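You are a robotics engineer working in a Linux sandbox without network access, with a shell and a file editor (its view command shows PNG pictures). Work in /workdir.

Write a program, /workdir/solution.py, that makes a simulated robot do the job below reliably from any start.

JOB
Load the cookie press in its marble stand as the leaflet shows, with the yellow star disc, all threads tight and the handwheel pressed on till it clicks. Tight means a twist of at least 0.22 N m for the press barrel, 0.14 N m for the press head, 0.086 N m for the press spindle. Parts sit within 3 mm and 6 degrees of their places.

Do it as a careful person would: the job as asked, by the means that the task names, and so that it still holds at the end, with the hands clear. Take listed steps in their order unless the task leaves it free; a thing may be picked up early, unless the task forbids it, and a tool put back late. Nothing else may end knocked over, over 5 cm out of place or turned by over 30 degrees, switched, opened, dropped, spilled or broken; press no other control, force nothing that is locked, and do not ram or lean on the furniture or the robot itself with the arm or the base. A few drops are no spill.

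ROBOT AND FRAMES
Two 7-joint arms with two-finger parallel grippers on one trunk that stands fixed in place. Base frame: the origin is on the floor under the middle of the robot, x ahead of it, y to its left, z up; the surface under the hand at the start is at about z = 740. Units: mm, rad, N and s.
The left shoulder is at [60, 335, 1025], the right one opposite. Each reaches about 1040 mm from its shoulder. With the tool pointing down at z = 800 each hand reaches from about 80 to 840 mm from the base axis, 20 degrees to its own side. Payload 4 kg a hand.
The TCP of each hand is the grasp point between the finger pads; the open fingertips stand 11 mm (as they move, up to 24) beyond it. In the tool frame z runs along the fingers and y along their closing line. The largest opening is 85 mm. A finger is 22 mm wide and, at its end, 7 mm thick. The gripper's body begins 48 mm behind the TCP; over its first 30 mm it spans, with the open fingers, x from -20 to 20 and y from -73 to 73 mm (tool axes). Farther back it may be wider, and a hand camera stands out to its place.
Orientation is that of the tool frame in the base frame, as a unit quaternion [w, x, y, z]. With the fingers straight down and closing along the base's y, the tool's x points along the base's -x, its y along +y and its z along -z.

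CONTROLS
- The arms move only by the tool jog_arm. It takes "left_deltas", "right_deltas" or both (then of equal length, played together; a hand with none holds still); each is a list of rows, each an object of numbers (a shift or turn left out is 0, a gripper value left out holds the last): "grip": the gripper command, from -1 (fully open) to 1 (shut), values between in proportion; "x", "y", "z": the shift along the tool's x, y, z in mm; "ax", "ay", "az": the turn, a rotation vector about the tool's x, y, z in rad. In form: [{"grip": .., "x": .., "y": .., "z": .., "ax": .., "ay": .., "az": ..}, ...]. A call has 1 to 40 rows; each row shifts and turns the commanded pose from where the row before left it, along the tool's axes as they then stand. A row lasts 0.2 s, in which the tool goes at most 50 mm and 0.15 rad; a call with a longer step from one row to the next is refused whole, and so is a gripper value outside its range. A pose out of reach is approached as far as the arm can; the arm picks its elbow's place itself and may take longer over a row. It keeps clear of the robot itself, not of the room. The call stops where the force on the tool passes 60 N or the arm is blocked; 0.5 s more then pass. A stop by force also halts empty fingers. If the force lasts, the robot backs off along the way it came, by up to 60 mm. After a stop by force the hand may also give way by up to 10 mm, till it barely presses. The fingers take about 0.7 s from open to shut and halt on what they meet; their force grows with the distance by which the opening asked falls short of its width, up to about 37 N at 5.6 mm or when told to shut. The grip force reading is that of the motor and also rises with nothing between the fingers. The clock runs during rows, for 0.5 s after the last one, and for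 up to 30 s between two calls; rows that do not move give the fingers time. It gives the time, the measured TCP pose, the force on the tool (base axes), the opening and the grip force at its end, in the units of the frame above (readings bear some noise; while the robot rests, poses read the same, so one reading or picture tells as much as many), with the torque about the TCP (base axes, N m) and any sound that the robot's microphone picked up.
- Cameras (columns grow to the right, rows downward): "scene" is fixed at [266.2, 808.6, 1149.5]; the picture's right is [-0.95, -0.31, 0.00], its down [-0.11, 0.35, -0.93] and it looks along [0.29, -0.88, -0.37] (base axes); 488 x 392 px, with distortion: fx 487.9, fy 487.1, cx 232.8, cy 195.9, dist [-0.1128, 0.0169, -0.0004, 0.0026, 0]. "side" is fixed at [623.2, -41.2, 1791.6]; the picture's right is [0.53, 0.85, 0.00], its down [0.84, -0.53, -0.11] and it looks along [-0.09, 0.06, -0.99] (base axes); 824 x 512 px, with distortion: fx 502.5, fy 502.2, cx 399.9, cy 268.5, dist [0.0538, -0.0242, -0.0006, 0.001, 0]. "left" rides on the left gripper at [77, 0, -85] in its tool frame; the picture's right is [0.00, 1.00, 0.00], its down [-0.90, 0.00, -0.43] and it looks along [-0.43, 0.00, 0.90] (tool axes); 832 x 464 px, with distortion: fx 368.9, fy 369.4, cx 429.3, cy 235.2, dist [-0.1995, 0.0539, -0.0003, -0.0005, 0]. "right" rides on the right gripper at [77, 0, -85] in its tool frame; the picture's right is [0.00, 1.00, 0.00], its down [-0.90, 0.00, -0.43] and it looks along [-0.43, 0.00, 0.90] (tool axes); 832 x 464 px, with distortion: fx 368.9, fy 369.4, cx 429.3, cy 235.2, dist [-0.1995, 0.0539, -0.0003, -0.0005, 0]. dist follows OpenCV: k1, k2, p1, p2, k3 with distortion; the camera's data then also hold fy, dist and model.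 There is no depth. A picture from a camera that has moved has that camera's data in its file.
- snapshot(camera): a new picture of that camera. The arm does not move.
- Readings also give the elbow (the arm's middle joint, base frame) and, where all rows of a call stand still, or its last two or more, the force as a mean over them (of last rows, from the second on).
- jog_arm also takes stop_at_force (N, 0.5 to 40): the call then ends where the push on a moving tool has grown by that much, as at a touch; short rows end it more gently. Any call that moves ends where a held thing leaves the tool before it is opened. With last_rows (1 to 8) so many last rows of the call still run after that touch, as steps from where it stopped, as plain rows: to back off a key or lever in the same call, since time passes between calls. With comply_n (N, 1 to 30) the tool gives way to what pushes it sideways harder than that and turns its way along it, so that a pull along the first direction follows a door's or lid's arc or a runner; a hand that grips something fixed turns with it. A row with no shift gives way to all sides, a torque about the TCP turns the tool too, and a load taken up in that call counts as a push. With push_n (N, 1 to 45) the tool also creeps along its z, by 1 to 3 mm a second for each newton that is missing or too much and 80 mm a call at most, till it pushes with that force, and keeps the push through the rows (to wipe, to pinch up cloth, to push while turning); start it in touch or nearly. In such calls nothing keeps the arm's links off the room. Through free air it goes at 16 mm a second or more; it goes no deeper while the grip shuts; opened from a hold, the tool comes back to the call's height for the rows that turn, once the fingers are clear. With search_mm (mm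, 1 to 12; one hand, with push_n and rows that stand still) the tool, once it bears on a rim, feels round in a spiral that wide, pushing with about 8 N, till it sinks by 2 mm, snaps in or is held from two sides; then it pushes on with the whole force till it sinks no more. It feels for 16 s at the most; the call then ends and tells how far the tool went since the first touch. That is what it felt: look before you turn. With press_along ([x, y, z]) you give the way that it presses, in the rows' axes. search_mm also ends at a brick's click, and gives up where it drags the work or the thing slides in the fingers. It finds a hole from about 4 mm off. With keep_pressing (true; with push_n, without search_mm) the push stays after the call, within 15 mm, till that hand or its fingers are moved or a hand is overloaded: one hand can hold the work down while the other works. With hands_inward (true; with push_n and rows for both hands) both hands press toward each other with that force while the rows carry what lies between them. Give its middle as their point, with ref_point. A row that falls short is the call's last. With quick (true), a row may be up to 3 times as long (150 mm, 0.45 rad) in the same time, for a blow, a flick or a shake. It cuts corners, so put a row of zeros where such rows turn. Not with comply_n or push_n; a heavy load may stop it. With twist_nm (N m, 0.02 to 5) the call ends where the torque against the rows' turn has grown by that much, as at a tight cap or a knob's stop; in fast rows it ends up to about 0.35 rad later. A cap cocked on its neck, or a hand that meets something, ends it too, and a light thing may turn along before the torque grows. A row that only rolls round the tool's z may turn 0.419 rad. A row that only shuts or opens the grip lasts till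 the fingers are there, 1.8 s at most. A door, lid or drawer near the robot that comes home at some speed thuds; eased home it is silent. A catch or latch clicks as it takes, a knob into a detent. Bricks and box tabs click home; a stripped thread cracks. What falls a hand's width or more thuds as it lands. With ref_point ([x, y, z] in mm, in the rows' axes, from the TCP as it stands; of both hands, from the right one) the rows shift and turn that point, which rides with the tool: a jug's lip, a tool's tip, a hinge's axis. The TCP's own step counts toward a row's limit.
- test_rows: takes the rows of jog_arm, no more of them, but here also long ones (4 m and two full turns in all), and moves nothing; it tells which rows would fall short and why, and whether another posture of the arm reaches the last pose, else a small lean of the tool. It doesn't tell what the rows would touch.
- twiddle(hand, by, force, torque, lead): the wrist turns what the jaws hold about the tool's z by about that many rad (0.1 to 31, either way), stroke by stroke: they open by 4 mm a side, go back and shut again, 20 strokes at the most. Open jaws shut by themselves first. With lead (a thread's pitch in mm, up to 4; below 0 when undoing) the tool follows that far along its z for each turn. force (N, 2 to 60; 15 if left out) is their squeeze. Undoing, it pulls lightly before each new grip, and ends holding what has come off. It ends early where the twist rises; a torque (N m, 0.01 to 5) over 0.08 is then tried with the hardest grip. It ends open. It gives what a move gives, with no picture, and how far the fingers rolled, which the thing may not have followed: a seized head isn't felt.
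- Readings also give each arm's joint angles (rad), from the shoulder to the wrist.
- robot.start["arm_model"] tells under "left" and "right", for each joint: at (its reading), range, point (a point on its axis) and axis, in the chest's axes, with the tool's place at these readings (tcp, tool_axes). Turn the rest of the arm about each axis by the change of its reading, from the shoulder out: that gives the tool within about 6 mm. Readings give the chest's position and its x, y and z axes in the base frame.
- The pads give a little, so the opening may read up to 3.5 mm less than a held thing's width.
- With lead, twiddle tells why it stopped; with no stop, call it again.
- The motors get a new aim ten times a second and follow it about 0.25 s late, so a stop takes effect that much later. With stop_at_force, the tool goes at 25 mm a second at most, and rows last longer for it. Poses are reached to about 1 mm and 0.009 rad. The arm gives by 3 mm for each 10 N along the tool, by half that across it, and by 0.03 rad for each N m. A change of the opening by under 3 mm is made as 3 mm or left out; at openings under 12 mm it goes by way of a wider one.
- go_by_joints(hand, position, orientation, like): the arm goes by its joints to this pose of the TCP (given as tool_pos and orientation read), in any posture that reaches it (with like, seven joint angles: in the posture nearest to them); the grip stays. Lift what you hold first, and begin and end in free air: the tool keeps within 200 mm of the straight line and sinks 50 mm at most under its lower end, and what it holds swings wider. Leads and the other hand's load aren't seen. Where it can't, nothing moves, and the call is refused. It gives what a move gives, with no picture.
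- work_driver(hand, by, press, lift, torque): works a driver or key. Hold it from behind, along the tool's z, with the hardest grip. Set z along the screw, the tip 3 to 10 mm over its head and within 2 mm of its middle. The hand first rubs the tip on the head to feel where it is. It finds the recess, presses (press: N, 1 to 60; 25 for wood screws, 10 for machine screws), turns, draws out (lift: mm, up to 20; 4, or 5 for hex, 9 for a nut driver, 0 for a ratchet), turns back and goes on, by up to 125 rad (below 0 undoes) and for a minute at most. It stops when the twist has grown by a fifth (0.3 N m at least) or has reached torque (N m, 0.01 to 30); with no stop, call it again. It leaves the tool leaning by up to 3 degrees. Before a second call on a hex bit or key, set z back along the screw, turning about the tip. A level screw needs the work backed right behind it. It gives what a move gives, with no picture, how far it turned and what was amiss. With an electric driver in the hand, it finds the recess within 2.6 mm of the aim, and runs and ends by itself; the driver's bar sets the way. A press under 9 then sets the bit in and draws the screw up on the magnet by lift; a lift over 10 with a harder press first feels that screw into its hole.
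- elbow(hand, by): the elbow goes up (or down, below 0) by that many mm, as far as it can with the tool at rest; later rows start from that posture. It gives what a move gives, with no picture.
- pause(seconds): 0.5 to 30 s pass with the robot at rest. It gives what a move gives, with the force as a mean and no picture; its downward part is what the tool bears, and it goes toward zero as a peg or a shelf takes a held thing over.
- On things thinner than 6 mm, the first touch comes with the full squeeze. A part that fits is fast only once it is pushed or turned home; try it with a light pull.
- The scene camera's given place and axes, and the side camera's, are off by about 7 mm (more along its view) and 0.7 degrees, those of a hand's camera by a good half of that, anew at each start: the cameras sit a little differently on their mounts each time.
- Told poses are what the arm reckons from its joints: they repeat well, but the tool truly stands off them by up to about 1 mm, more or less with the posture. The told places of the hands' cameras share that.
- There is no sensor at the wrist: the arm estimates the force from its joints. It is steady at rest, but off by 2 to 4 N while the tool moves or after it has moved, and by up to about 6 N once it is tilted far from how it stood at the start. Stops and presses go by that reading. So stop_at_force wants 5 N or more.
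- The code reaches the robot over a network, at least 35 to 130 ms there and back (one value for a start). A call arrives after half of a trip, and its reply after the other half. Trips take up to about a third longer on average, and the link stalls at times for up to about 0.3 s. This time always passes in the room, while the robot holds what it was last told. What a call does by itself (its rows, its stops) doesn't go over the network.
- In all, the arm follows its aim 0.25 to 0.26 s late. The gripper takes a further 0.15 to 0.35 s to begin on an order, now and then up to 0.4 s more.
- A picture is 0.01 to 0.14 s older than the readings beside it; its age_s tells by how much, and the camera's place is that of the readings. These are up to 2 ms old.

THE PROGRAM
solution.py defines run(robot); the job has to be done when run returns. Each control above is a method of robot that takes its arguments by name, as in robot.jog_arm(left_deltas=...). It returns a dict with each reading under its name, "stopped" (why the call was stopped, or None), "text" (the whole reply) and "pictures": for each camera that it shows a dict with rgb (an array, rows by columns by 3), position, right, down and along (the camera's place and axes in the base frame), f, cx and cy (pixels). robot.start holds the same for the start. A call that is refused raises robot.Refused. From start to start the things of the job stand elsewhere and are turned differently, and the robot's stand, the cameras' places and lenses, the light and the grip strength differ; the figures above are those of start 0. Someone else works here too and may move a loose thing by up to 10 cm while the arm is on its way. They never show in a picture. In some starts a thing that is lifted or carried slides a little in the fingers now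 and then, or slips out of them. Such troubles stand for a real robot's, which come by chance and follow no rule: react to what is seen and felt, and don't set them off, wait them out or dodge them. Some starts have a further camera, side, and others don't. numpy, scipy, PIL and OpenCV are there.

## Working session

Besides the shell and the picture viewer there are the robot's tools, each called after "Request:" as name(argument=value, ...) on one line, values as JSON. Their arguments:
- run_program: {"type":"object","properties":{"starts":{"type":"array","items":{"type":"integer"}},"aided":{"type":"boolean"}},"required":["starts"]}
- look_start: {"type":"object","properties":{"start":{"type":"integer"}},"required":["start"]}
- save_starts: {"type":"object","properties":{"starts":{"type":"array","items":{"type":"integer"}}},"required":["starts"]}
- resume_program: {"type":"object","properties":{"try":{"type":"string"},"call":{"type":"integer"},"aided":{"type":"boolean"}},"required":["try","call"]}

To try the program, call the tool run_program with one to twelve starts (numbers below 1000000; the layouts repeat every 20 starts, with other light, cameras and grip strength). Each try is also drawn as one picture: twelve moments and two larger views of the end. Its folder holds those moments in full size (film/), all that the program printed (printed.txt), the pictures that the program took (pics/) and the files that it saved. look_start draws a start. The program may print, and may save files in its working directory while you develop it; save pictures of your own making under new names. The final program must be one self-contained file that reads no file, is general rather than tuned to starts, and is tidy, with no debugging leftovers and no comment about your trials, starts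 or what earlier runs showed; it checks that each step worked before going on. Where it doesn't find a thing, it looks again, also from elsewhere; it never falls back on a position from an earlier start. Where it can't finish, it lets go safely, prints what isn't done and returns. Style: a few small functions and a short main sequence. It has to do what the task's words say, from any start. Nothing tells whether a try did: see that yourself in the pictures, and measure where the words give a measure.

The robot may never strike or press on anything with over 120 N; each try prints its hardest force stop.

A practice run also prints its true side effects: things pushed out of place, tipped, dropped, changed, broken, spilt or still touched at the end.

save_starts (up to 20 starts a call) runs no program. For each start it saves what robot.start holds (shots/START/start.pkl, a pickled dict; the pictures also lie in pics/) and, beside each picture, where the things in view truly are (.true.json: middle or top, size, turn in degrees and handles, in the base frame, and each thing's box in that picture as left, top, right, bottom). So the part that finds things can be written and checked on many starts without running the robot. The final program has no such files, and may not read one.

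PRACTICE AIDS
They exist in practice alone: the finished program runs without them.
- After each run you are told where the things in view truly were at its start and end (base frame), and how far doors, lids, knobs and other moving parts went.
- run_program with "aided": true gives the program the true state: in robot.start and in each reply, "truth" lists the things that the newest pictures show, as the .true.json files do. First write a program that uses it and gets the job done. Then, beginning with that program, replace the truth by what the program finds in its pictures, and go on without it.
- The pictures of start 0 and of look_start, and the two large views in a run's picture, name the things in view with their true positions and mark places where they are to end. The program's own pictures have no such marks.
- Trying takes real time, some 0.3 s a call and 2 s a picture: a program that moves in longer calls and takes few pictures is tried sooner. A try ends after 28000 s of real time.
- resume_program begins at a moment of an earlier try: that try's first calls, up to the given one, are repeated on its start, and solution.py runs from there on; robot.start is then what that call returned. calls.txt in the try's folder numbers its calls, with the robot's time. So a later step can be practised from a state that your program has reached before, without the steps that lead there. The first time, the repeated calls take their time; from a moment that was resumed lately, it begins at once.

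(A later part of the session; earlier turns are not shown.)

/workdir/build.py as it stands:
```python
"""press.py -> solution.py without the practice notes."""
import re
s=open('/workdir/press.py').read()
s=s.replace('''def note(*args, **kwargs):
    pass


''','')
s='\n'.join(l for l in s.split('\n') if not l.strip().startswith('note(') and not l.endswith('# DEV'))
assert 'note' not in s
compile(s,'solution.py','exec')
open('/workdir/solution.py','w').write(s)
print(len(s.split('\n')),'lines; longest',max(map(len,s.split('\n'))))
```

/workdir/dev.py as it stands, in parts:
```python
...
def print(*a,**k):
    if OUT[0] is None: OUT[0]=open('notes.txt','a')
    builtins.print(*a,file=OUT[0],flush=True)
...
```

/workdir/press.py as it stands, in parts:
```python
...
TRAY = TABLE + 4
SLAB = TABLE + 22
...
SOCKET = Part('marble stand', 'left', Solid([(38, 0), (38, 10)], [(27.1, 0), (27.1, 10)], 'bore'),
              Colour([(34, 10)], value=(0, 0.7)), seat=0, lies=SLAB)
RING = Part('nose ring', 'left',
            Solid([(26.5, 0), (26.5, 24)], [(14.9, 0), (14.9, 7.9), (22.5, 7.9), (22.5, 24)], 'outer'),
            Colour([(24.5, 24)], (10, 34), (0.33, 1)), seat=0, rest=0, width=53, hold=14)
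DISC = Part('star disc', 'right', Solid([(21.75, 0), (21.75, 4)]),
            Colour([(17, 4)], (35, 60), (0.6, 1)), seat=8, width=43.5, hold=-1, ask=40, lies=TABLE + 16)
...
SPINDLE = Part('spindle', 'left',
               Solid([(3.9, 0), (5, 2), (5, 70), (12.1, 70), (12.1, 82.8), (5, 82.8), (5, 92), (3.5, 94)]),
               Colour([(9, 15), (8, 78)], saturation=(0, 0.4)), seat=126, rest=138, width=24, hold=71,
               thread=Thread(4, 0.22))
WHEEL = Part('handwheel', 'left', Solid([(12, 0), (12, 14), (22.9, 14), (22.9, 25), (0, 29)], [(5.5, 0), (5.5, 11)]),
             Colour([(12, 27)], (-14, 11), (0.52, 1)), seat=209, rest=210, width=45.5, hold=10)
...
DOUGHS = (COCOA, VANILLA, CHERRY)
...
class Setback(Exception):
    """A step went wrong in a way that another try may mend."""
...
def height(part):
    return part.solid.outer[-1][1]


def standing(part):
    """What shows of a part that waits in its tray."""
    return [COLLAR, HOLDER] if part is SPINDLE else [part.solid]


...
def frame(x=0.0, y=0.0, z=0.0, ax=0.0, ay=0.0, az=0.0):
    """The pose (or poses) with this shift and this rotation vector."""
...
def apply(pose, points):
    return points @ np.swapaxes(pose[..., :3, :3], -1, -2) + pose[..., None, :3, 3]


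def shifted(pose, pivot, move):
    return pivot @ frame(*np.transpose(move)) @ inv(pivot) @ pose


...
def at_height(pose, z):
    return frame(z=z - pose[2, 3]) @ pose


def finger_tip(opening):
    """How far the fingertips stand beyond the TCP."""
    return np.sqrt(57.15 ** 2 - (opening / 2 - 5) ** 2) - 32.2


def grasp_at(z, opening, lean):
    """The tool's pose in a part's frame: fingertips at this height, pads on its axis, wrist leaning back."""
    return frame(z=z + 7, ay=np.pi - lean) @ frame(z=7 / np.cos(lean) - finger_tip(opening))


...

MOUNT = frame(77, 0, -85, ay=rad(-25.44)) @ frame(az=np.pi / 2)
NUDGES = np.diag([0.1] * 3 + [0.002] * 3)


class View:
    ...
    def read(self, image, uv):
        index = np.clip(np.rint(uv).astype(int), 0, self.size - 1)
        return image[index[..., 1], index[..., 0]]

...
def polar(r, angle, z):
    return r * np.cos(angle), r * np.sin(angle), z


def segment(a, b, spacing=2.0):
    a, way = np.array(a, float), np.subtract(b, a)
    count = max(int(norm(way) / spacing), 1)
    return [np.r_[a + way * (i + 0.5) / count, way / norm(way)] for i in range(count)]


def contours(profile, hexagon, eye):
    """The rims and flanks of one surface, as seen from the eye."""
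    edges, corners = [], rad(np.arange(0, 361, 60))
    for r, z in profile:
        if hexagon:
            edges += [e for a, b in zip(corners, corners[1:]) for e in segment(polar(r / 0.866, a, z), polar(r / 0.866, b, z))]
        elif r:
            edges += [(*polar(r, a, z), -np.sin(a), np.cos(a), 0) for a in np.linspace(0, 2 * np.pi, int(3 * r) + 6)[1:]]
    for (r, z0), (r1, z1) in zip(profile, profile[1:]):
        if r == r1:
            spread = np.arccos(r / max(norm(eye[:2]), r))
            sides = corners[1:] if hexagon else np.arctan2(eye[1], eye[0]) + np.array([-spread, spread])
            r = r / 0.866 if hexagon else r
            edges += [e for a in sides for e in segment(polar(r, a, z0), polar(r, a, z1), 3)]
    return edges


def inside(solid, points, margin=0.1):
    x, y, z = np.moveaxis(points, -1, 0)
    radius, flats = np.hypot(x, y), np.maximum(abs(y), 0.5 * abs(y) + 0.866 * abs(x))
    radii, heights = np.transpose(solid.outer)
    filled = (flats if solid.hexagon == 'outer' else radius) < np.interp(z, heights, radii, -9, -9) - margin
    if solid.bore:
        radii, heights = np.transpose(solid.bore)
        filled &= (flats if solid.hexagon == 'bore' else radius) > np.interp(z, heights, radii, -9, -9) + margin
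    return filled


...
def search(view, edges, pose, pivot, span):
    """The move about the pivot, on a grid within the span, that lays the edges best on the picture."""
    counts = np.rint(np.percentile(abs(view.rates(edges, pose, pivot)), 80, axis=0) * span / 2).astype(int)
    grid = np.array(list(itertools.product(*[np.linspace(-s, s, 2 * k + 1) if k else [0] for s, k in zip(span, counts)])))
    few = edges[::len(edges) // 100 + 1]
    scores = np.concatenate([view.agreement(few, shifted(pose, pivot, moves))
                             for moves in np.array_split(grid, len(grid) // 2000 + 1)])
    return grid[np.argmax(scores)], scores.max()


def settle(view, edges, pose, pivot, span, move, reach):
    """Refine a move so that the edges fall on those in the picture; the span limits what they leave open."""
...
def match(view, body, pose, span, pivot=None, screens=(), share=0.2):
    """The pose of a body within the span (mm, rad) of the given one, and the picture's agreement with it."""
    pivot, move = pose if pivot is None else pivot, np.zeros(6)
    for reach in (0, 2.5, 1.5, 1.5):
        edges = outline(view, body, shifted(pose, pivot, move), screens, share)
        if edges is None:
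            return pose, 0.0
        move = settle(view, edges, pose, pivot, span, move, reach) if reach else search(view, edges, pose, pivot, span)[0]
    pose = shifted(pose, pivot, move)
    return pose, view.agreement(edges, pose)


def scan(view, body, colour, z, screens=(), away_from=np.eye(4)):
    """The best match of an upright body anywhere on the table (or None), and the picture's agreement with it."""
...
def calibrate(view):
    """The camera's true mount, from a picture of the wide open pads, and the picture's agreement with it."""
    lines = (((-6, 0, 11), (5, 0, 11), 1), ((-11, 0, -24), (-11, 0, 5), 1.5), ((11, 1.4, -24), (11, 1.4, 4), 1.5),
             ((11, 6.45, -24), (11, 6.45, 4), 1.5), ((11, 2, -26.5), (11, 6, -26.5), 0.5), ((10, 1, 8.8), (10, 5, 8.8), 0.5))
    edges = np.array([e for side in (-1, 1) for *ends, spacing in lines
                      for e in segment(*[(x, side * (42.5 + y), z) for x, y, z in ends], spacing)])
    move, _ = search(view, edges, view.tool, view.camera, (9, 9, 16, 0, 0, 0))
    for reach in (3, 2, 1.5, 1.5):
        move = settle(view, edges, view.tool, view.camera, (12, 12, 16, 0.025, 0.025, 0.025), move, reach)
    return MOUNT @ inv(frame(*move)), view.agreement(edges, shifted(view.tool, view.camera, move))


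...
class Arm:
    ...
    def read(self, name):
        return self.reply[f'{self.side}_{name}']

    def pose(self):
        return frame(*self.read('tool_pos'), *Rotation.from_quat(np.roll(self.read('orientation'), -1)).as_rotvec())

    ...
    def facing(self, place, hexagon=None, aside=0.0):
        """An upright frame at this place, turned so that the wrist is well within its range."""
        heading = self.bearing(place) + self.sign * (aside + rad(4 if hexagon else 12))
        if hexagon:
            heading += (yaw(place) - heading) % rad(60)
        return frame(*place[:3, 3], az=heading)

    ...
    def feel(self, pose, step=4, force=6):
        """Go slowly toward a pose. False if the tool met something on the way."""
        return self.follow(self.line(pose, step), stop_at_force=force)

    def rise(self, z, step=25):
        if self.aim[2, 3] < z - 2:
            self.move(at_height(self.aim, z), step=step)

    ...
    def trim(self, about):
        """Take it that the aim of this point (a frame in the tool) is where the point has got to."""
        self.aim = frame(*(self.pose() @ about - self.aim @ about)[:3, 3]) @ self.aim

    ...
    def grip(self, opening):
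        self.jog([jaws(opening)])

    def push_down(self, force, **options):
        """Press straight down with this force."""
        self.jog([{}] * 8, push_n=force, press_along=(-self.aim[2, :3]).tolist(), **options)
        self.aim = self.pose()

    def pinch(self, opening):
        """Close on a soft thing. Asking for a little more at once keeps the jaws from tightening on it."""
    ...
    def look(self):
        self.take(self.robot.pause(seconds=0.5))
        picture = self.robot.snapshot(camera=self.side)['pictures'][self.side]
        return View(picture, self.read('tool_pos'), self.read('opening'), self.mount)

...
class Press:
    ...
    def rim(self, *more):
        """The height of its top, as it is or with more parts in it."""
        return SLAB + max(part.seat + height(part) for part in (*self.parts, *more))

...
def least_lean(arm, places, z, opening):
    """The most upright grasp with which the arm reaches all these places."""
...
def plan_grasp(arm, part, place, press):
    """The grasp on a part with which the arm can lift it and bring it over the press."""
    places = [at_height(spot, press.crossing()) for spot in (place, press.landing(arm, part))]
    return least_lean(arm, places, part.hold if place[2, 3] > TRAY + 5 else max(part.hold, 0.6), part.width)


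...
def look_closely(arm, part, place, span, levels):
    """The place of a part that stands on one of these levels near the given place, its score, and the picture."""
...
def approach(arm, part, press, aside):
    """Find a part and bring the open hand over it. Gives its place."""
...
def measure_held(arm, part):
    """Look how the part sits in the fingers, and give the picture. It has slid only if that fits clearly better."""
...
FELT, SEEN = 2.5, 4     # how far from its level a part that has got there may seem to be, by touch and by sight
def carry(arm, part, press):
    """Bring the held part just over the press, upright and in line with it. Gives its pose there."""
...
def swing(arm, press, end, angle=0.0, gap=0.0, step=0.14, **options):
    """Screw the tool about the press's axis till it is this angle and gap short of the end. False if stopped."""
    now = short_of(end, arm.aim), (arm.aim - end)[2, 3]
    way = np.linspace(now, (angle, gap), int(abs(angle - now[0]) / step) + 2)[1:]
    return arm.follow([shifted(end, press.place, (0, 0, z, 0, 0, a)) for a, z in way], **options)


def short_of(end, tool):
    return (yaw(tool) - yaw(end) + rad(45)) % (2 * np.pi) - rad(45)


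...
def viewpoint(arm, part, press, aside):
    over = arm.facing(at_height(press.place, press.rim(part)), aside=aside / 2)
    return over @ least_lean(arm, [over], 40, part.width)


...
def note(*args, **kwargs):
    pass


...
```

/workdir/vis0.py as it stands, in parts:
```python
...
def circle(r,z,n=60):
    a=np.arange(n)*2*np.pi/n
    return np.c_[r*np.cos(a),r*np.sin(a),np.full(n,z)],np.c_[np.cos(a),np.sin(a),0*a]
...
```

```bash
cd /workdir; cp press.py press_v7.py; python3 build.py; awk 'length>120{print FILENAME": "FNR": "length}' solution.py; sed -n '/^# ---.* the arms/,$p' solution.py
```

```text
883 lines; longest 127
solution.py: 235: 127
solution.py: 237: 121
solution.py: 279: 122
solution.py: 305: 122
solution.py: 332: 125
# ------------------------------------------------------------------ the arms

POSTURE = [-0.15, 0.45, -0.7, 1.45, 0.3, 1.35, 2.5]     # elbow up and out; the arms' joints are mirrored
SURVEYS = ((555, 275, 1030, 0), (660, 275, 1010, 9), (570, 90, 1080, 5), (470, 280, 1020, 0), (600, 430, 1020, 5),
           (470, 400, 1040, 0))
PARKED = 5
LEANS = rad(np.arange(0, 37, 3))
WRIST, REACH = 310, 716     # from the wrist to the TCP, and the farthest from the shoulder to the wrist


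def jaws(opening):
    return {'grip': float(np.clip(1 - opening / 42.5, -1, 1))}


class Arm:
    """One arm. aim: the pose last commanded; grasp: the tool's pose in the frame of what it holds, or None;
    source: where that came from; heard: the sounds since it was brought to the press."""

    def __init__(self, robot, side):
        self.robot, self.side, self.reply = robot, side, robot.start
        self.sign = 1 if side == 'left' else -1
        self.shoulder = np.add(robot.start['chest position'], [60, 335 * self.sign, 0])
        self.aim, self.mount, self.grasp, self.source, self.heard = self.pose(), MOUNT, None, None, ''

    def read(self, name):
        return self.reply[f'{self.side}_{name}']

    def pose(self):
        return frame(*self.read('tool_pos'), *Rotation.from_quat(np.roll(self.read('orientation'), -1)).as_rotvec())

    def reaches(self, pose):
        return norm(pose[:3, 3] - WRIST * pose[:3, 2] - self.shoulder) < REACH

    def bearing(self, place):
        return np.arctan2(place[1, 3] - self.shoulder[1], place[0, 3] - self.shoulder[0])

    def facing(self, place, hexagon=None, aside=0.0):
        """An upright frame at this place, turned so that the wrist is well within its range."""
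        heading = self.bearing(place) + self.sign * (aside + rad(4 if hexagon else 12))
        if hexagon:
            heading += (yaw(place) - heading) % rad(60)
        return frame(*place[:3, 3], az=heading)

    def survey(self, index):
        x, y, z, lean = SURVEYS[index]
        return frame(x, y * self.sign, z, az=self.sign * rad(8)) @ frame(ay=np.pi - rad(lean))

    def follow(self, poses, **options):
        """Go through these poses, one a row. False if a stop ended it early."""
        rows = [dict(zip(('x', 'y', 'z', 'ax', 'ay', 'az'), between(a, b).round(6).tolist()))
                for a, b in zip([self.aim, *poses], poses)]
        self.aim = poses[-1]
        return all(self.jog(rows[first:first + 40], **options) for first in range(0, len(rows), 40))

    def line(self, pose, step):
        way = between(self.aim, pose)
        count = int(max(norm(way[:3]) / step, norm(way[3:]) / 0.14)) + 1
        return [self.aim @ frame(*way * (i + 1) / count) for i in range(count)]

    def move(self, *poses, step=45):
        for pose in poses:
            if not self.follow(self.line(pose, step)):
                raise Setback(self.reply['stopped'])

    def feel(self, pose, step=4, force=6):
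        """Go slowly toward a pose. False if the tool met something on the way."""
        return self.follow(self.line(pose, step), stop_at_force=force)

    def rise(self, z, step=25):
        if self.aim[2, 3] < z - 2:
            self.move(at_height(self.aim, z), step=step)

    def cross(self, pose, z):
        """Go to a pose, or to over it, staying above this height."""
        self.rise(z)
        self.move(at_height(pose, max(pose[2, 3], z)))

    def trim(self, about):
        """Take it that the aim of this point (a frame in the tool) is where the point has got to."""
        self.aim = frame(*(self.pose() @ about - self.aim @ about)[:3, 3]) @ self.aim

    def take(self, reply):
        self.reply = reply
        self.heard += reply['text'].partition('heard:')[2]

    def jog(self, rows, **options):
        """Play these rows. False if a stop ended them early."""
        self.take(self.robot.jog_arm(**{f'{self.side}_deltas': rows}, **options))
        stop = self.reply['stopped']
        if stop:
            self.aim = self.pose()
            if self.grasp is not None and 'left the tool' in stop:
                self.grasp = None
                raise Setback('it slipped out of the fingers')
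        return not stop

    def grip(self, opening):
        self.jog([jaws(opening)])

    def push_down(self, force, **options):
        """Press straight down with this force."""
        self.jog([{}] * 8, push_n=force, press_along=(-self.aim[2, :3]).tolist(), **options)
        self.aim = self.pose()

    def pinch(self, opening):
        """Close on a soft thing. Asking for a little more at once keeps the jaws from tightening on it."""
        for ask in opening - np.array([0, 0, 0, 0.5, 1, 2, 3]):
            self.grip(ask + 9)
            self.jog([{**jaws(ask), 'z': 0.01}, {**jaws(ask + 0.8), 'z': -0.01}, {}, {}])
            if self.read('finger_force') > 1.35 and self.read('opening') < ask + 1.5:
                return

    def put_back(self):
        """Set what the hand holds down where it came from."""
        tool, self.grasp = self.source @ self.grasp, None
        self.feel(at_height(self.aim, HIGH), force=15)
        self.feel(at_height(tool, HIGH), force=15)
        self.feel(frame(z=25) @ tool, force=12)
        self.feel(tool, step=2)
        self.grip(self.read('opening') + 12)

    def look(self):
        self.take(self.robot.pause(seconds=0.5))
        picture = self.robot.snapshot(camera=self.side)['pictures'][self.side]
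        return View(picture, self.read('tool_pos'), self.read('opening'), self.mount)

    def get_ready(self):
        """Take up a known posture, and calibrate the camera on the open fingers."""
        pose = self.survey(0)
        turn = np.roll(Rotation.from_matrix(pose[:3, :3]).as_quat(), 1)
        self.take(self.robot.go_by_joints(hand=self.side, position=pose[:3, 3].tolist(), orientation=turn.tolist(),
                                          like=POSTURE))
        self.aim = self.pose()
        for index in range(len(SURVEYS)):
            self.move(self.survey(index))
            mount, score = calibrate(self.look())
            if score > 0.6:
                self.mount = mount
                return
        raise Failure(f'the {self.side} camera does not make out its fingers')


# ------------------------------------------------------------------ the press

class Press:
    """The stand (place: the floor of its socket), the parts that are in it, and the last one brought to it."""

    def __init__(self):
        self.place, self.parts, self.offered = None, [SOCKET], None

    def solids(self, but=None):
        return [raised(part.solid, part.seat) for part in self.parts if part is not but]

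    def topmost(self):
        return max(self.parts, key=lambda part: part.seat + height(part))

    def rim(self, *more):
        """The height of its top, as it is or with more parts in it."""
        return SLAB + max(part.seat + height(part) for part in (*self.parts, *more))

    def crossing(self):
        """The height at which a part's foot passes over the trays and the press."""
        return max(CLEAR, self.rim() + HOVER)

    def landing(self, arm, part):
        """The pose in which this arm holds a part with its foot on the rim."""
        place = arm.facing(at_height(self.place, self.rim()), part.solid.hexagon)
        return place @ frame(az=FIRST_TURN * bool(part.thread))

    def find(self, arm):
        """Look for the stand's socket from one viewpoint after another."""
        for index in (2, 0, 1, 3, 4):
            arm.cross(arm.survey(index), HIGH)
            place, score = scan(arm.look(), [SOCKET.solid], SOCKET.colour, SLAB, self.solids(but=SOCKET))
            if score > 0.4:
                self.place = frame(*place[:2, 3], SLAB, az=yaw(place))
                return
        raise Failure('the marble stand is not to be seen')

    def measure(self, view):
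        """Bring the place up to date from a close view of the topmost part. False if that isn't there."""
        top = self.topmost()
        body, pivot = [raised(top.solid, top.seat)], at_height(self.place, self.rim())
        span = (7, 7, 0.6, 0.005, 0.005, 0.12 * bool(top.solid.hexagon))
        pose, score = match(view, body, self.place, span, pivot, self.solids(but=top))
        if score > 0.3:
            self.place = frame(*(pose @ inv(self.place) @ pivot)[:2, 3], SLAB, az=yaw(pose))
        return score > 0.3


# ------------------------------------------------------------------ fetching

def least_lean(arm, places, z, opening):
    """The most upright grasp with which the arm reaches all these places."""
    for lean in LEANS:
        grasp = grasp_at(max(z, min(z, 2) + 10 * np.sin(lean) * (z > 0)), opening, lean)
        if all(arm.reaches(place @ grasp) for place in places):
            return grasp
    raise Setback('it is out of reach')


def plan_grasp(arm, part, place, press):
    """The grasp on a part with which the arm can lift it and bring it over the press."""
    places = [at_height(spot, press.crossing()) for spot in (place, press.landing(arm, part))]
    return least_lean(arm, places, part.hold if place[2, 3] > TRAY + 5 else max(part.hold, 0.6), part.width)


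def sightings(arm, part, press):
    """Places where a part seems to stand, from one viewpoint after another. A faint match waits for a better one."""
    found = []
    for index in 2 * list(range(len(SURVEYS))):
        arm.cross(arm.survey(index), press.crossing() + 25)
        view = arm.look()
        found.append(scan(view, standing(part), part.colour, part.lies, away_from=press.place))
        place, score = max(found, key=lambda sighting: sighting[1])
        if score > max(0.61 - 0.06 * len(found), 0.33):
            yield at_height(place, part.lies)
            found = []


def look_closely(arm, part, place, span, levels):
    """The place of a part that stands on one of these levels near the given place, its score, and the picture."""
    view, turn = arm.look(), 0.1 * bool(part.solid.hexagon)
    fits = [match(view, standing(part)[:1], at_height(place, z), (span, span, 0.01, 0, 0, turn)) for z in levels]
    seen, score = max(fits, key=lambda fit: fit[1] + 0.06 * (fit is fits[0]))
    return seen, score, view


def approach(arm, part, press, aside):
    """Find a part and bring the open hand over it. Gives its place."""
    for place in sightings(arm, part, press):
        place = arm.facing(place, part.solid.hexagon, aside)
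        hover = frame(z=height(part) - part.hold + 30) @ place @ plan_grasp(arm, part, place, press)
        arm.grip(part.width + 14)
        arm.cross(hover, press.crossing() + 25)
        if arm.feel(hover, step=5, force=8):
            place, score, view = look_closely(arm, part, place, 14, (part.lies, *{TABLE, TRAY, SLAB} - {part.lies}))
            if score > 0.37 and view.shows(part.colour, place):
                return place
    raise Setback('it is not to be seen')


def pick(arm, part, press, aside):
    """Take hold of a part, with the hand turned aside by this angle, and lift it off its place."""
    place = approach(arm, part, press, aside)
    grasp = plan_grasp(arm, part, place, press)
    arm.move(frame(z=height(part) - part.hold + 15) @ place @ grasp)
    arm.trim(np.eye(4))
    if not arm.feel(place @ grasp, step=5, force=8):
        raise Setback('the fingers met something')
    place, score, _ = look_closely(arm, part, place, 3, [place[2, 3]])
    if score < 0.23:
        raise Setback('it is no longer between the fingers')
    if part in DOUGHS:
        arm.pinch(part.ask)
    else:
        if part.ask:
            arm.grip(part.width + 4)
        arm.grip(part.ask)
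    if not -6 < arm.read('opening') - part.width < 2:
        raise Setback('the fingers missed it')
    arm.source, arm.grasp = place, inv(place) @ arm.pose()
    arm.grasp[1, 3] = 0
    arm.move(frame(z=42 if part is SPINDLE else 15) @ arm.aim, step=8)


def measure_held(arm, part):
    """Look how the part sits in the fingers, and give the picture. It has slid only if that fits clearly better."""
    view = arm.look()
    expected, pads = view.tool @ inv(arm.grasp), view.tool @ frame(z=finger_tip(part.width) - 7)
    pivot, turn = frame(*(pads - expected)[:3, 3]) @ expected, 0.03 * bool(part.solid.hexagon)
    squash = np.diag([1, view.opening / part.width if part in DOUGHS else 1, 1, 1])
    spans = [(1.5, 1, 0.02, 0, 0, turn), (0.05, 1, 10, 0, 0.2, turn), (4, 1, 10, 0, 0.12, turn)]
    fits = [match(view, [part.solid], expected @ squash, span, pivot) for span in spans]
    pose, score = fits[np.argmax([score - 0.06 * rank for rank, (_, score) in enumerate(fits)])]
    pose = pose @ inv(squash)
    if score < 0.25 and view.opening > part.ask + 1.5:
        arm.put_back()
        raise Setback('it sat askew in the fingers')
    if score < 0.25:
        arm.grasp = None
        raise Setback('it is not in the fingers')
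    arm.grasp, view.held = inv(pose) @ view.tool, (part.solid, pose)
    return view


# ------------------------------------------------------------------ fitting

FIRST_TURN = rad(25)
FELT, SEEN = 2.5, 4     # how far from its level a part that has got there may seem to be, by touch and by sight


def carry(arm, part, press):
    """Bring the held part just over the press, upright and in line with it. Gives its pose there."""
    def over(gap):
        return frame(z=gap) @ press.landing(arm, part)

    arm.rise(press.crossing() + arm.grasp[2, 3])
    arm.move(at_height(over(0), press.crossing()) @ arm.grasp, over(HOVER) @ arm.grasp, step=35)
    if not press.measure(measure_held(arm, part)):
        press.place = None
        raise Setback('the press is not where it was')
    arm.move(over(7) @ arm.grasp, step=8)
    press.measure(measure_held(arm, part))
    arm.trim(inv(arm.grasp))
    return over(2)


def set_on(arm, part, press):
    """Lower the held part till it rests on the press, or till the fingers are just over the rim."""
    over = carry(arm, part, press)
    if part.rest is None:
        tips = apply(arm.grasp, np.array([[x, 0, finger_tip(part.width)] for x in (-9, 9)]))
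        goal = expected = press.rim() + 0.7 - tips[:, 2].min()
    else:
        expected = SLAB + part.rest
        goal = expected - 5
    arm.move(over @ arm.grasp, step=2)
    for force in (6, 8, 10, 0):
        if force:
            arm.feel(at_height(over, goal) @ arm.grasp, step=1.5, force=force)
        elif part not in (DISC, *DOUGHS):
            arm.push_down(8, search_mm=4)
            arm.push_down(2)
            press.place[:2, 3] = (arm.pose() @ inv(arm.grasp))[:2, 3]
        foot = arm.pose() @ inv(arm.grasp)
        if foot[2, 3] < expected + FELT:
            break
    if abs(foot[2, 3] - expected) > FELT:
        raise Setback('it did not go in')


def swing(arm, press, end, angle=0.0, gap=0.0, step=0.14, **options):
    """Screw the tool about the press's axis till it is this angle and gap short of the end. False if stopped."""
    now = short_of(end, arm.aim), (arm.aim - end)[2, 3]
    way = np.linspace(now, (angle, gap), int(abs(angle - now[0]) / step) + 2)[1:]
    return arm.follow([shifted(end, press.place, (0, 0, z, 0, 0, a)) for a, z in way], **options)


def short_of(end, tool):
    return (yaw(tool) - yaw(end) + rad(45)) % (2 * np.pi) - rad(45)


def widest_stroke(arm, part, press):
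    """The tool's pose at the end of a stroke on the seated part, and the angle that the arm can sweep up to it."""
    end = frame(*press.place[:2, 3], SLAB + part.seat, az=arm.bearing(press.place) + rad(5))
    strokes = []
    for lean in LEANS[:-2]:
        grasp = grasp_at(part.hold - 3, part.width, lean)
        top = frame(z=part.rest - part.seat) @ end
        reached = itertools.takewhile(lambda a: arm.reaches(top @ frame(az=a) @ grasp), rad(np.arange(0, 271, 5)))
        strokes.append((max(reached, default=0), -lean, end @ grasp))
    sweep, _, tool = max(strokes, key=lambda stroke: stroke[:2])
    return tool, max(sweep, rad(30))


def screw_home(arm, part, press, gap):
    """Run a part down by the gap with a light grip, which slips at the end, and tighten it."""
    end, sweep = widest_stroke(arm, part, press)
    arm.grip(part.width + 9)
    arm.move(frame(z=gap) @ end, step=5)
    arm.trim(np.eye(4))
    arm.move(frame(z=gap) @ end, step=5)
    per_rad = part.thread.pitch / (2 * np.pi)
    total = gap / per_rad + rad(20)
    count = int(total / sweep) + 1
    for _ in range(count):
        swing(arm, press, end, total / count, gap)
        arm.grip(part.width - 3)
        gap = max(gap - per_rad * total / count, 0)
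        swing(arm, press, end, 0, gap)
        arm.grip(part.width + 9)
    tighten(arm, part, press, end)


def tighten(arm, part, press, end):
    """Turn slowly with a hard grip till the part has borne its proof twist three times running."""
    borne = 0
    for _ in range(12):
        swing(arm, press, end, rad(35))
        swing(arm, press, end, rad(30))
        arm.grip(0)
        stopped = not swing(arm, press, end, step=0.02, twist_nm=part.thread.proof)
        firm = stopped and arm.read('opening') > part.width - 3
        arm.grip(part.width + 9)
        borne = borne + 1 if firm else 0
        if borne == 3:
            return
    raise Setback('it does not come tight')


def start_thread(arm, part, press):
    """Give the held part its first turn. Gives the gap that is left."""
    angle = FIRST_TURN + rad(7)
    drop = angle * part.thread.pitch / (2 * np.pi)
    swing(arm, press, shifted(arm.aim, press.place, (0, 0, -drop, 0, 0, -angle)))
    return part.rest - part.seat - drop


def click_home(arm, part, press):
    """Take hold of the part on the press and push it down, harder and harder, till it clicks."""
    seat = arm.facing(frame(z=part.rest) @ press.place)
    tool = seat @ least_lean(arm, [frame(z=40) @ seat], part.hold, part.width)
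    arm.grip(part.width + 9)
    arm.move(tool, step=5)
    arm.trim(np.eye(4))
    arm.move(tool, step=5)
    arm.grip(0)
    for force in (15, 25, 35, 45, 45):
        arm.push_down(force)
        if 'snap' in arm.heard:
            break
    arm.push_down(1)
    arm.grip(part.width + 9)
    if 'snap' not in arm.heard:
        raise Setback('it did not click')


def tamp(arm, part, press):
    """Nudge a part that has stuck on its way down with the shut fingers."""
    top = arm.facing(at_height(press.place, max(SLAB + part.seat + height(part), press.rim() - 10)))
    tool = top @ least_lean(arm, [frame(z=50) @ top], 1, 0)
    arm.move(frame(z=50) @ tool)
    arm.grip(0)
    arm.feel(tool, step=2, force=5)
    arm.move(frame(z=50) @ tool, step=10)
    arm.grip(part.width + 9)


def drive_home(arm, part, press, gap):
    """Finish a part that stands this gap over its seat."""
    if part.thread:
        screw_home(arm, part, press, max(gap, 0))
    elif part is WHEEL:
        click_home(arm, part, press)
    elif gap > SEEN:
        tamp(arm, part, press)


# ------------------------------------------------------------------ checking

def viewpoint(arm, part, press, aside):
    over = arm.facing(at_height(press.place, press.rim(part)), aside=aside / 2)
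    return over @ least_lean(arm, [over], 40, part.width)


def peer_in(arm, part, press):
    """Look straight down into the barrel, with the hand turned round. True if this dough lies uppermost in it."""
    start, eye = arm.aim, arm.facing(at_height(press.place, press.rim() + 170), aside=rad(140))
    arm.move(eye @ frame(ay=np.pi + rad(25)) @ frame(*-arm.mount[:3, 3]))
    view, seat = arm.look(), frame(z=part.seat) @ press.place
    arm.move(start)
    return view.shows(part.glow, seat)


def inspect(arm, part, press, aside):
    """Back off and look at the part in the press. Gives how far it stands over its seat, or None if it isn't seen."""
    arm.rise(press.rim(part) + 12 + finger_tip(part.width), step=10)
    arm.move(viewpoint(arm, part, press, aside))
    view, seat = arm.look(), frame(z=part.seat) @ press.place
    if part is DISC:
        return 0.0 if view.shows(part.colour, seat, 0.3) else None
    if part in DOUGHS:
        stuck = at_height(seat, press.rim() - 11)
        if view.shows(part.colour, stuck, 1):
            return (stuck - seat)[2, 3]
        return 0.0 if peer_in(arm, part, press) else None
    middle, span = frame(z=6) @ seat, (2.5, 2.5, 10, 0.02, 0.02, 0.06 * bool(part.solid.hexagon))
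    screens = [raised(solid, SLAB - middle[2, 3]) for solid in press.solids()]
    pose, score = match(view, [part.solid], middle, span, frame(z=height(part)) @ middle, screens)
    return (pose - seat)[2, 3] if score > (0.26 if part in (HEAD, SPINDLE, WHEEL) else 0.5) else None


# ------------------------------------------------------------------ the job

def bring(arm, part, press, aside):
    """Fetch a part, set it on the press and let go of it. Gives the gap that is left to screw down."""
    if press.place is None:
        press.find(arm)
    if arm.grasp is None:
        pick(arm, part, press, aside)
    arm.heard, press.offered = '', part
    set_on(arm, part, press)
    arm.grasp = None
    gap = start_thread(arm, part, press) if part.thread else 0.0
    arm.grip(part.width + 9)
    return gap


def recover(arm, part, press, aside):
    """Get clear after a setback. Gives the gap of the part if it has got into the press all the same."""
    if arm.grasp is not None:
        arm.feel(frame(z=20) @ arm.aim, force=15)
        return None
    arm.grip(part.width + 14)
    arm.feel(at_height(arm.aim, max(arm.aim[2, 3], press.crossing() + 25)), force=15)
    if press.place is None or press.offered is not part:
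        return None
    arm.cross(viewpoint(arm, part, press, aside), press.crossing() + 25)
    return inspect(arm, part, press, aside)


def fit(arm, part, press):
    """Get one part home. After a setback, see how things stand and go on from there, with the hand turned aside."""
    for attempt, aside in enumerate(rad([0, 15, 45, 90, 0, 15, 45, 90])):
        try:
            gap = recover(arm, part, press, aside) if attempt else None
            if gap is None:
                gap = bring(arm, part, press, aside)
            drive_home(arm, part, press, gap)
            gap = inspect(arm, part, press, aside)
            if gap is None or gap > SEEN:
                raise Setback('it does not show on its seat')
            press.parts.append(part)
            return
        except Setback as setback:
            print(f'{part.name}: {setback}')
    raise Failure(f'the {part.name} could not be fitted')


def withdraw(arm):
    """Let go safely, and take the hand clear."""
    if arm.grasp is not None:
        arm.put_back()
    arm.grip(arm.read('opening') + 9)
    if arm.feel(at_height(arm.aim, HIGH), force=15):
        arm.feel(arm.survey(PARKED), force=15)


def run(robot):
    left, right, press = Arm(robot, 'left'), Arm(robot, 'right'), Press()
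    try:
        right.get_ready()
        left.get_ready()
        for part in ORDER:
            arm, other = (left, right) if part.hand == 'left' else (right, left)
            other.cross(other.survey(PARKED), press.crossing() + 25)
            fit(arm, part, press)
    except (Failure, Setback, robot.Refused) as trouble:
        print(f'Stopped: {trouble}. Not done: {", ".join(p.name for p in ORDER if p not in press.parts)}.')
    withdraw(left)
    withdraw(right)
```

```bash
cd /workdir; cat runs/02[24678]_*/notes.txt | grep -oE "set on [a-z ]+ [0-9]+ " | sort | uniq -c; python3 - <<'E'
s=open('/workdir/press.py').read()
def rep(a,b):
    global s
    assert s.count(a)==1,(a,s.count(a))
    s=s.replace(a,b)
def cut(a,b,new):
    global s
    i=s.index(a); j=s.index(b,i)
    s=s[:i]+new+s[j:]
cut('def contours(','def inside(','''def circle(r, z):
    return [(*polar(r, a, z), -np.sin(a), np.cos(a), 0) for a in np.linspace(0, 2 * np.pi, int(3 * r) + 6)[1:]]


def contours(profile, hexagon, eye):
    """The rims and flanks of one surface, as seen from the eye."""
    edges, corners = [], rad(np.arange(0, 361, 60))
    if hexagon:
        profile = [(r / 0.866, z) for r, z in profile]
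    for r, z in profile:
        if hexagon:
            edges += [e for a, b in zip(corners, corners[1:]) for e in segment(polar(r, a, z), polar(r, b, z))]
        elif r:
            edges += circle(r, z)
    for (r, z0), (r1, z1) in zip(profile, profile[1:]):
        if r == r1:
            spread = np.arccos(r / max(norm(eye[:2]), r))
            sides = corners[1:] if hexagon else np.arctan2(eye[1], eye[0]) + np.array([-spread, spread])
            edges += [e for a in sides for e in segment(polar(r, a, z0), polar(r, a, z1), 3)]
    return edges


''')
rep('''    grid = np.array(list(itertools.product(*[np.linspace(-s, s, 2 * k + 1) if k else [0] for s, k in zip(span, counts)])))
''','''    ticks = [np.linspace(-s, s, 2 * count + 1) if count else [0] for s, count in zip(span, counts)]
    grid = np.array(list(itertools.product(*ticks)))
''')
rep('''        move = settle(view, edges, pose, pivot, span, move, reach) if reach else search(view, edges, pose, pivot, span)[0]
''','''        if reach:
            move = settle(view, edges, pose, pivot, span, move, reach)
        else:
            move, _ = search(view, edges, pose, pivot, span)
''')
rep('''    lines = (((-6, 0, 11), (5, 0, 11), 1), ((-11, 0, -24), (-11, 0, 5), 1.5), ((11, 1.4, -24), (11, 1.4, 4), 1.5),
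             ((11, 6.45, -24), (11, 6.45, 4), 1.5), ((11, 2, -26.5), (11, 6, -26.5), 0.5), ((10, 1, 8.8), (10, 5, 8.8), 0.5))
    edges = np.array([e for side in (-1, 1) for *ends, spacing in lines
''','''    edges = np.array([e for side in (-1, 1) for *ends, spacing in PAD_EDGES
''')
rep('''MOUNT = frame(77, 0, -85, ay=rad(-25.44)) @ frame(az=np.pi / 2)
NUDGES = np.diag([0.1] * 3 + [0.002] * 3)
''','''MOUNT = frame(77, 0, -85, ay=rad(-25.44)) @ frame(az=np.pi / 2)     # of a hand camera in the tool frame, nominally
NUDGES = np.diag([0.1] * 3 + [0.002] * 3)
# The edges of a finger pad: from, to, and the spacing of points on them; y counts outward from its face.
PAD_EDGES = (((-6, 0, 11), (5, 0, 11), 1), ((-11, 0, -24), (-11, 0, 5), 1.5),
             ((11, 1.4, -24), (11, 1.4, 4), 1.5), ((11, 6.45, -24), (11, 6.45, 4), 1.5),
             ((11, 2, -26.5), (11, 6, -26.5), 0.5), ((10, 1, 8.8), (10, 5, 8.8), 0.5))
''')
rep('''def shifted(pose, pivot, move):
''','''def shifted(pose, pivot, move):
    """The pose after a move (shift, rotation vector) about the pivot."""
''')
rep('''def segment(a, b, spacing=2.0):
''','''def segment(a, b, spacing=2.0):
    """Edge points from a to b."""
''')
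rep('''def inside(solid, points, margin=0.1):
''','''def inside(solid, points, margin=0.1):
    """Which of these points lie in the solid's material."""
''')
rep('''SURVEYS = ((555''','''# Viewpoints of the left hand over the table (x, y, z, lean in degrees); the right hand's are mirrored.
SURVEYS = ((555''')
rep('''PARKED = 5
''','''PARKED = 5                  # the viewpoint that is out of the other hand's way
''')
rep('''    def pose(self):
        return frame(*self.read('tool_pos'), *Rotation.from_quat(np.roll(self.read('orientation'), -1)).as_rotvec())
''','''    def pose(self):
        return frame(*self.read('tool_pos'), *Rotation.from_quat(np.roll(self.read('orientation'), -1)).as_rotvec())

    def foot(self):
        """Where the foot of what it holds has got to."""
        return (self.pose() @ inv(self.grasp))[:3, 3]
''')
rep('''        grasp = grasp_at(max(z, min(z, 2) + 10 * np.sin(lean) * (z > 0)), opening, lean)
''','''        corner = 10 * np.sin(lean) if z > 0 else 0      # of a leaning fingertip, to be kept off the ground
        grasp = grasp_at(max(z, min(z, 2) + corner), opening, lean)
''')
rep('''    return least_lean(arm, places, part.hold if place[2, 3] > TRAY + 5 else max(part.hold, 0.6), part.width)
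''','''    on_a_post = place[2, 3] > TRAY + 5
    return least_lean(arm, places, part.hold if on_a_post else max(part.hold, 0.6), part.width)
''')
cut('def pick(','def measure_held(','''def close_on(arm, part):
    """Grip a part as hard as it may be gripped."""
    if part in DOUGHS:
        arm.pinch(part.ask)
    elif part is DISC:
        arm.grip(part.width + 4)
        arm.grip(part.ask)
    else:
        arm.grip(0)
    note('gripped', part.name, arm.read('opening'), arm.read('finger_force'))
    if not -6 < arm.read('opening') - part.width < 2:
        raise Setback('the fingers missed it')


def pick(arm, part, press, aside):
    """Take hold of a part, with the hand turned aside by this angle, and lift it off its place."""
    place = approach(arm, part, press, aside)
    grasp = plan_grasp(arm, part, place, press)
    arm.move(frame(z=height(part) - part.hold + 15) @ place @ grasp)
    arm.trim(np.eye(4))
    if not arm.feel(place @ grasp, step=5, force=8):
        raise Setback('the fingers met something')
    place, score, _ = look_closely(arm, part, place, 3, [place[2, 3]])
    if score < 0.23:
        raise Setback('it is no longer between the fingers')
    close_on(arm, part)
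    arm.source, arm.grasp = place, inv(place) @ arm.pose()
    arm.grasp[1, 3] = 0     # the jaws have centred it
    arm.move(frame(z=42 if part is SPINDLE else 15) @ arm.aim, step=8)
    note('lifted', arm.read('opening'), arm.read('finger_force'))


''')
rep('''    spans = [(1.5, 1, 0.02, 0, 0, turn), (0.05, 1, 10, 0, 0.2, turn), (4, 1, 10, 0, 0.12, turn)]
''','''    spans = [(1.5, 1, 0.02, 0, 0, turn), (0.05, 1, 10, 0, 0.2, turn), (4, 1, 10, 0, 0.12, turn)]    # ever freer
''')
cut('def set_on(','def swing(','''def lower(arm, part, pose, level):
    """Lower the held part toward a pose, a little harder each time. True once its foot is down at the level."""
    for force in (6, 8, 10):
        arm.feel(pose @ arm.grasp, step=1.5, force=force)
        note('set on', part.name, force, arm.foot() - at_height(pose, level)[:3, 3], arm.read('wrist_force'), bool(arm.reply['stopped']))
        if arm.foot()[2] < level + FELT:
            return True
    return False


def set_on(arm, part, press):
    """Lower the held part till it rests on the press or, if it is to fall, till the fingers are just over the rim."""
    over = carry(arm, part, press)
    if part.rest is None:
        tips = apply(arm.grasp, np.array([[x, 0, finger_tip(part.width)] for x in (-9, 9)]))
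        goal = level = press.rim() + 0.7 - tips[:, 2].min()
    else:
        level = SLAB + part.rest
        goal = level - 5
    arm.move(over @ arm.grasp, step=2)
    if not lower(arm, part, at_height(over, goal), level) and part.rest is not None:
        arm.push_down(8, search_mm=4)
        arm.push_down(2)
        press.place[:2, 3] = arm.foot()[:2]
        note('set on', part.name, 0, arm.foot() - at_height(over, level)[:3, 3])
    if abs(arm.foot()[2] - level) > FELT:
        raise Setback('it did not go in')


''')
rep('''def short_of(end, tool):
''','''def short_of(end, tool):
    """The angle that the tool has yet to turn, clockwise, to get to the end."""
''')
rep('''def viewpoint(arm, part, press, aside):
''','''def viewpoint(arm, part, press, aside):
    """The tool's pose for a look at a part in the press."""
''')
rep('''    over = arm.facing(at_height(press.place, press.rim(part)), aside=aside / 2)
''','''    over = arm.facing(at_height(press.place, press.rim(part)), aside=aside / 2)
''')
rep('''    arm.move(frame(z=gap) @ end, step=5)
    arm.trim(np.eye(4))
    arm.move(frame(z=gap) @ end, step=5)
''','''    arm.line_up(frame(z=gap) @ end)
''')
rep('''    tool = seat @ least_lean(arm, [frame(z=40) @ seat], part.hold, part.width)
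    arm.grip(part.width + 9)
    arm.move(tool, step=5)
    arm.trim(np.eye(4))
    arm.move(tool, step=5)
''','''    arm.grip(part.width + 9)
    arm.line_up(seat @ least_lean(arm, [frame(z=40) @ seat], part.hold, part.width))
''')
rep('''    def take(self, reply):''','''    def line_up(self, pose):
        """Go to a pose nearby, and make up for what the tool falls short of it."""
        self.move(pose, step=5)
        self.trim()
        self.move(pose, step=5)

    def take(self, reply):''')
rep("def trim(self, about):","def trim(self, about=np.eye(4)):")
rep("    arm.trim(np.eye(4))\n","    arm.trim()\n")
rep('''    def rise(self, z, step=25):
''','''    def rise(self, z, step=25):
''')
rep('''        view = arm.look()
        found.append(scan(view, standing(part), part.colour, part.lies, away_from=press.place))
        note('scan', part.name, index, *found[-1], view=view if found[-1][1] < 0.5 else None, truth=found[-1][1] < 0.5 and part.name)
''','''        found.append(scan(arm.look(), standing(part), part.colour, part.lies, away_from=press.place))
        note('scan', part.name, index, *found[-1])
''')
open('/workdir/press.py','w').write(s)
E
python3 build.py; awk 'length>120{print FILENAME": "FNR": "length}' solution.py; python3 - <<'E'
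import press as P, press_v7 as Q, numpy as np
eye=np.array([80.,20,150])
for sol in (P.RING.solid,P.SOCKET.solid,P.WHEEL.solid):
    for prof,h in ((sol.outer,sol.hexagon=='outer'),(sol.bore,sol.hexagon=='bore')):
        a,b=np.array(P.contours(prof,h,eye)),np.array(Q.contours(prof,h,eye)); print(a.shape==b.shape and abs(a-b).max())
E
```

```text
     20 set on barrel 6 
     20 set on cherry dough 6 
     20 set on cocoa dough 6 
     20 set on handwheel 6 
     20 set on head 6 
     20 set on nose ring 6 
      3 set on nose ring 8 
     20 set on piston 6 
     20 set on spindle 6 
     20 set on star disc 6 
     20 set on vanilla dough 6 
915 lines; longest 120
0.0
0.0
0.0
0.0
0.0
0.0
```

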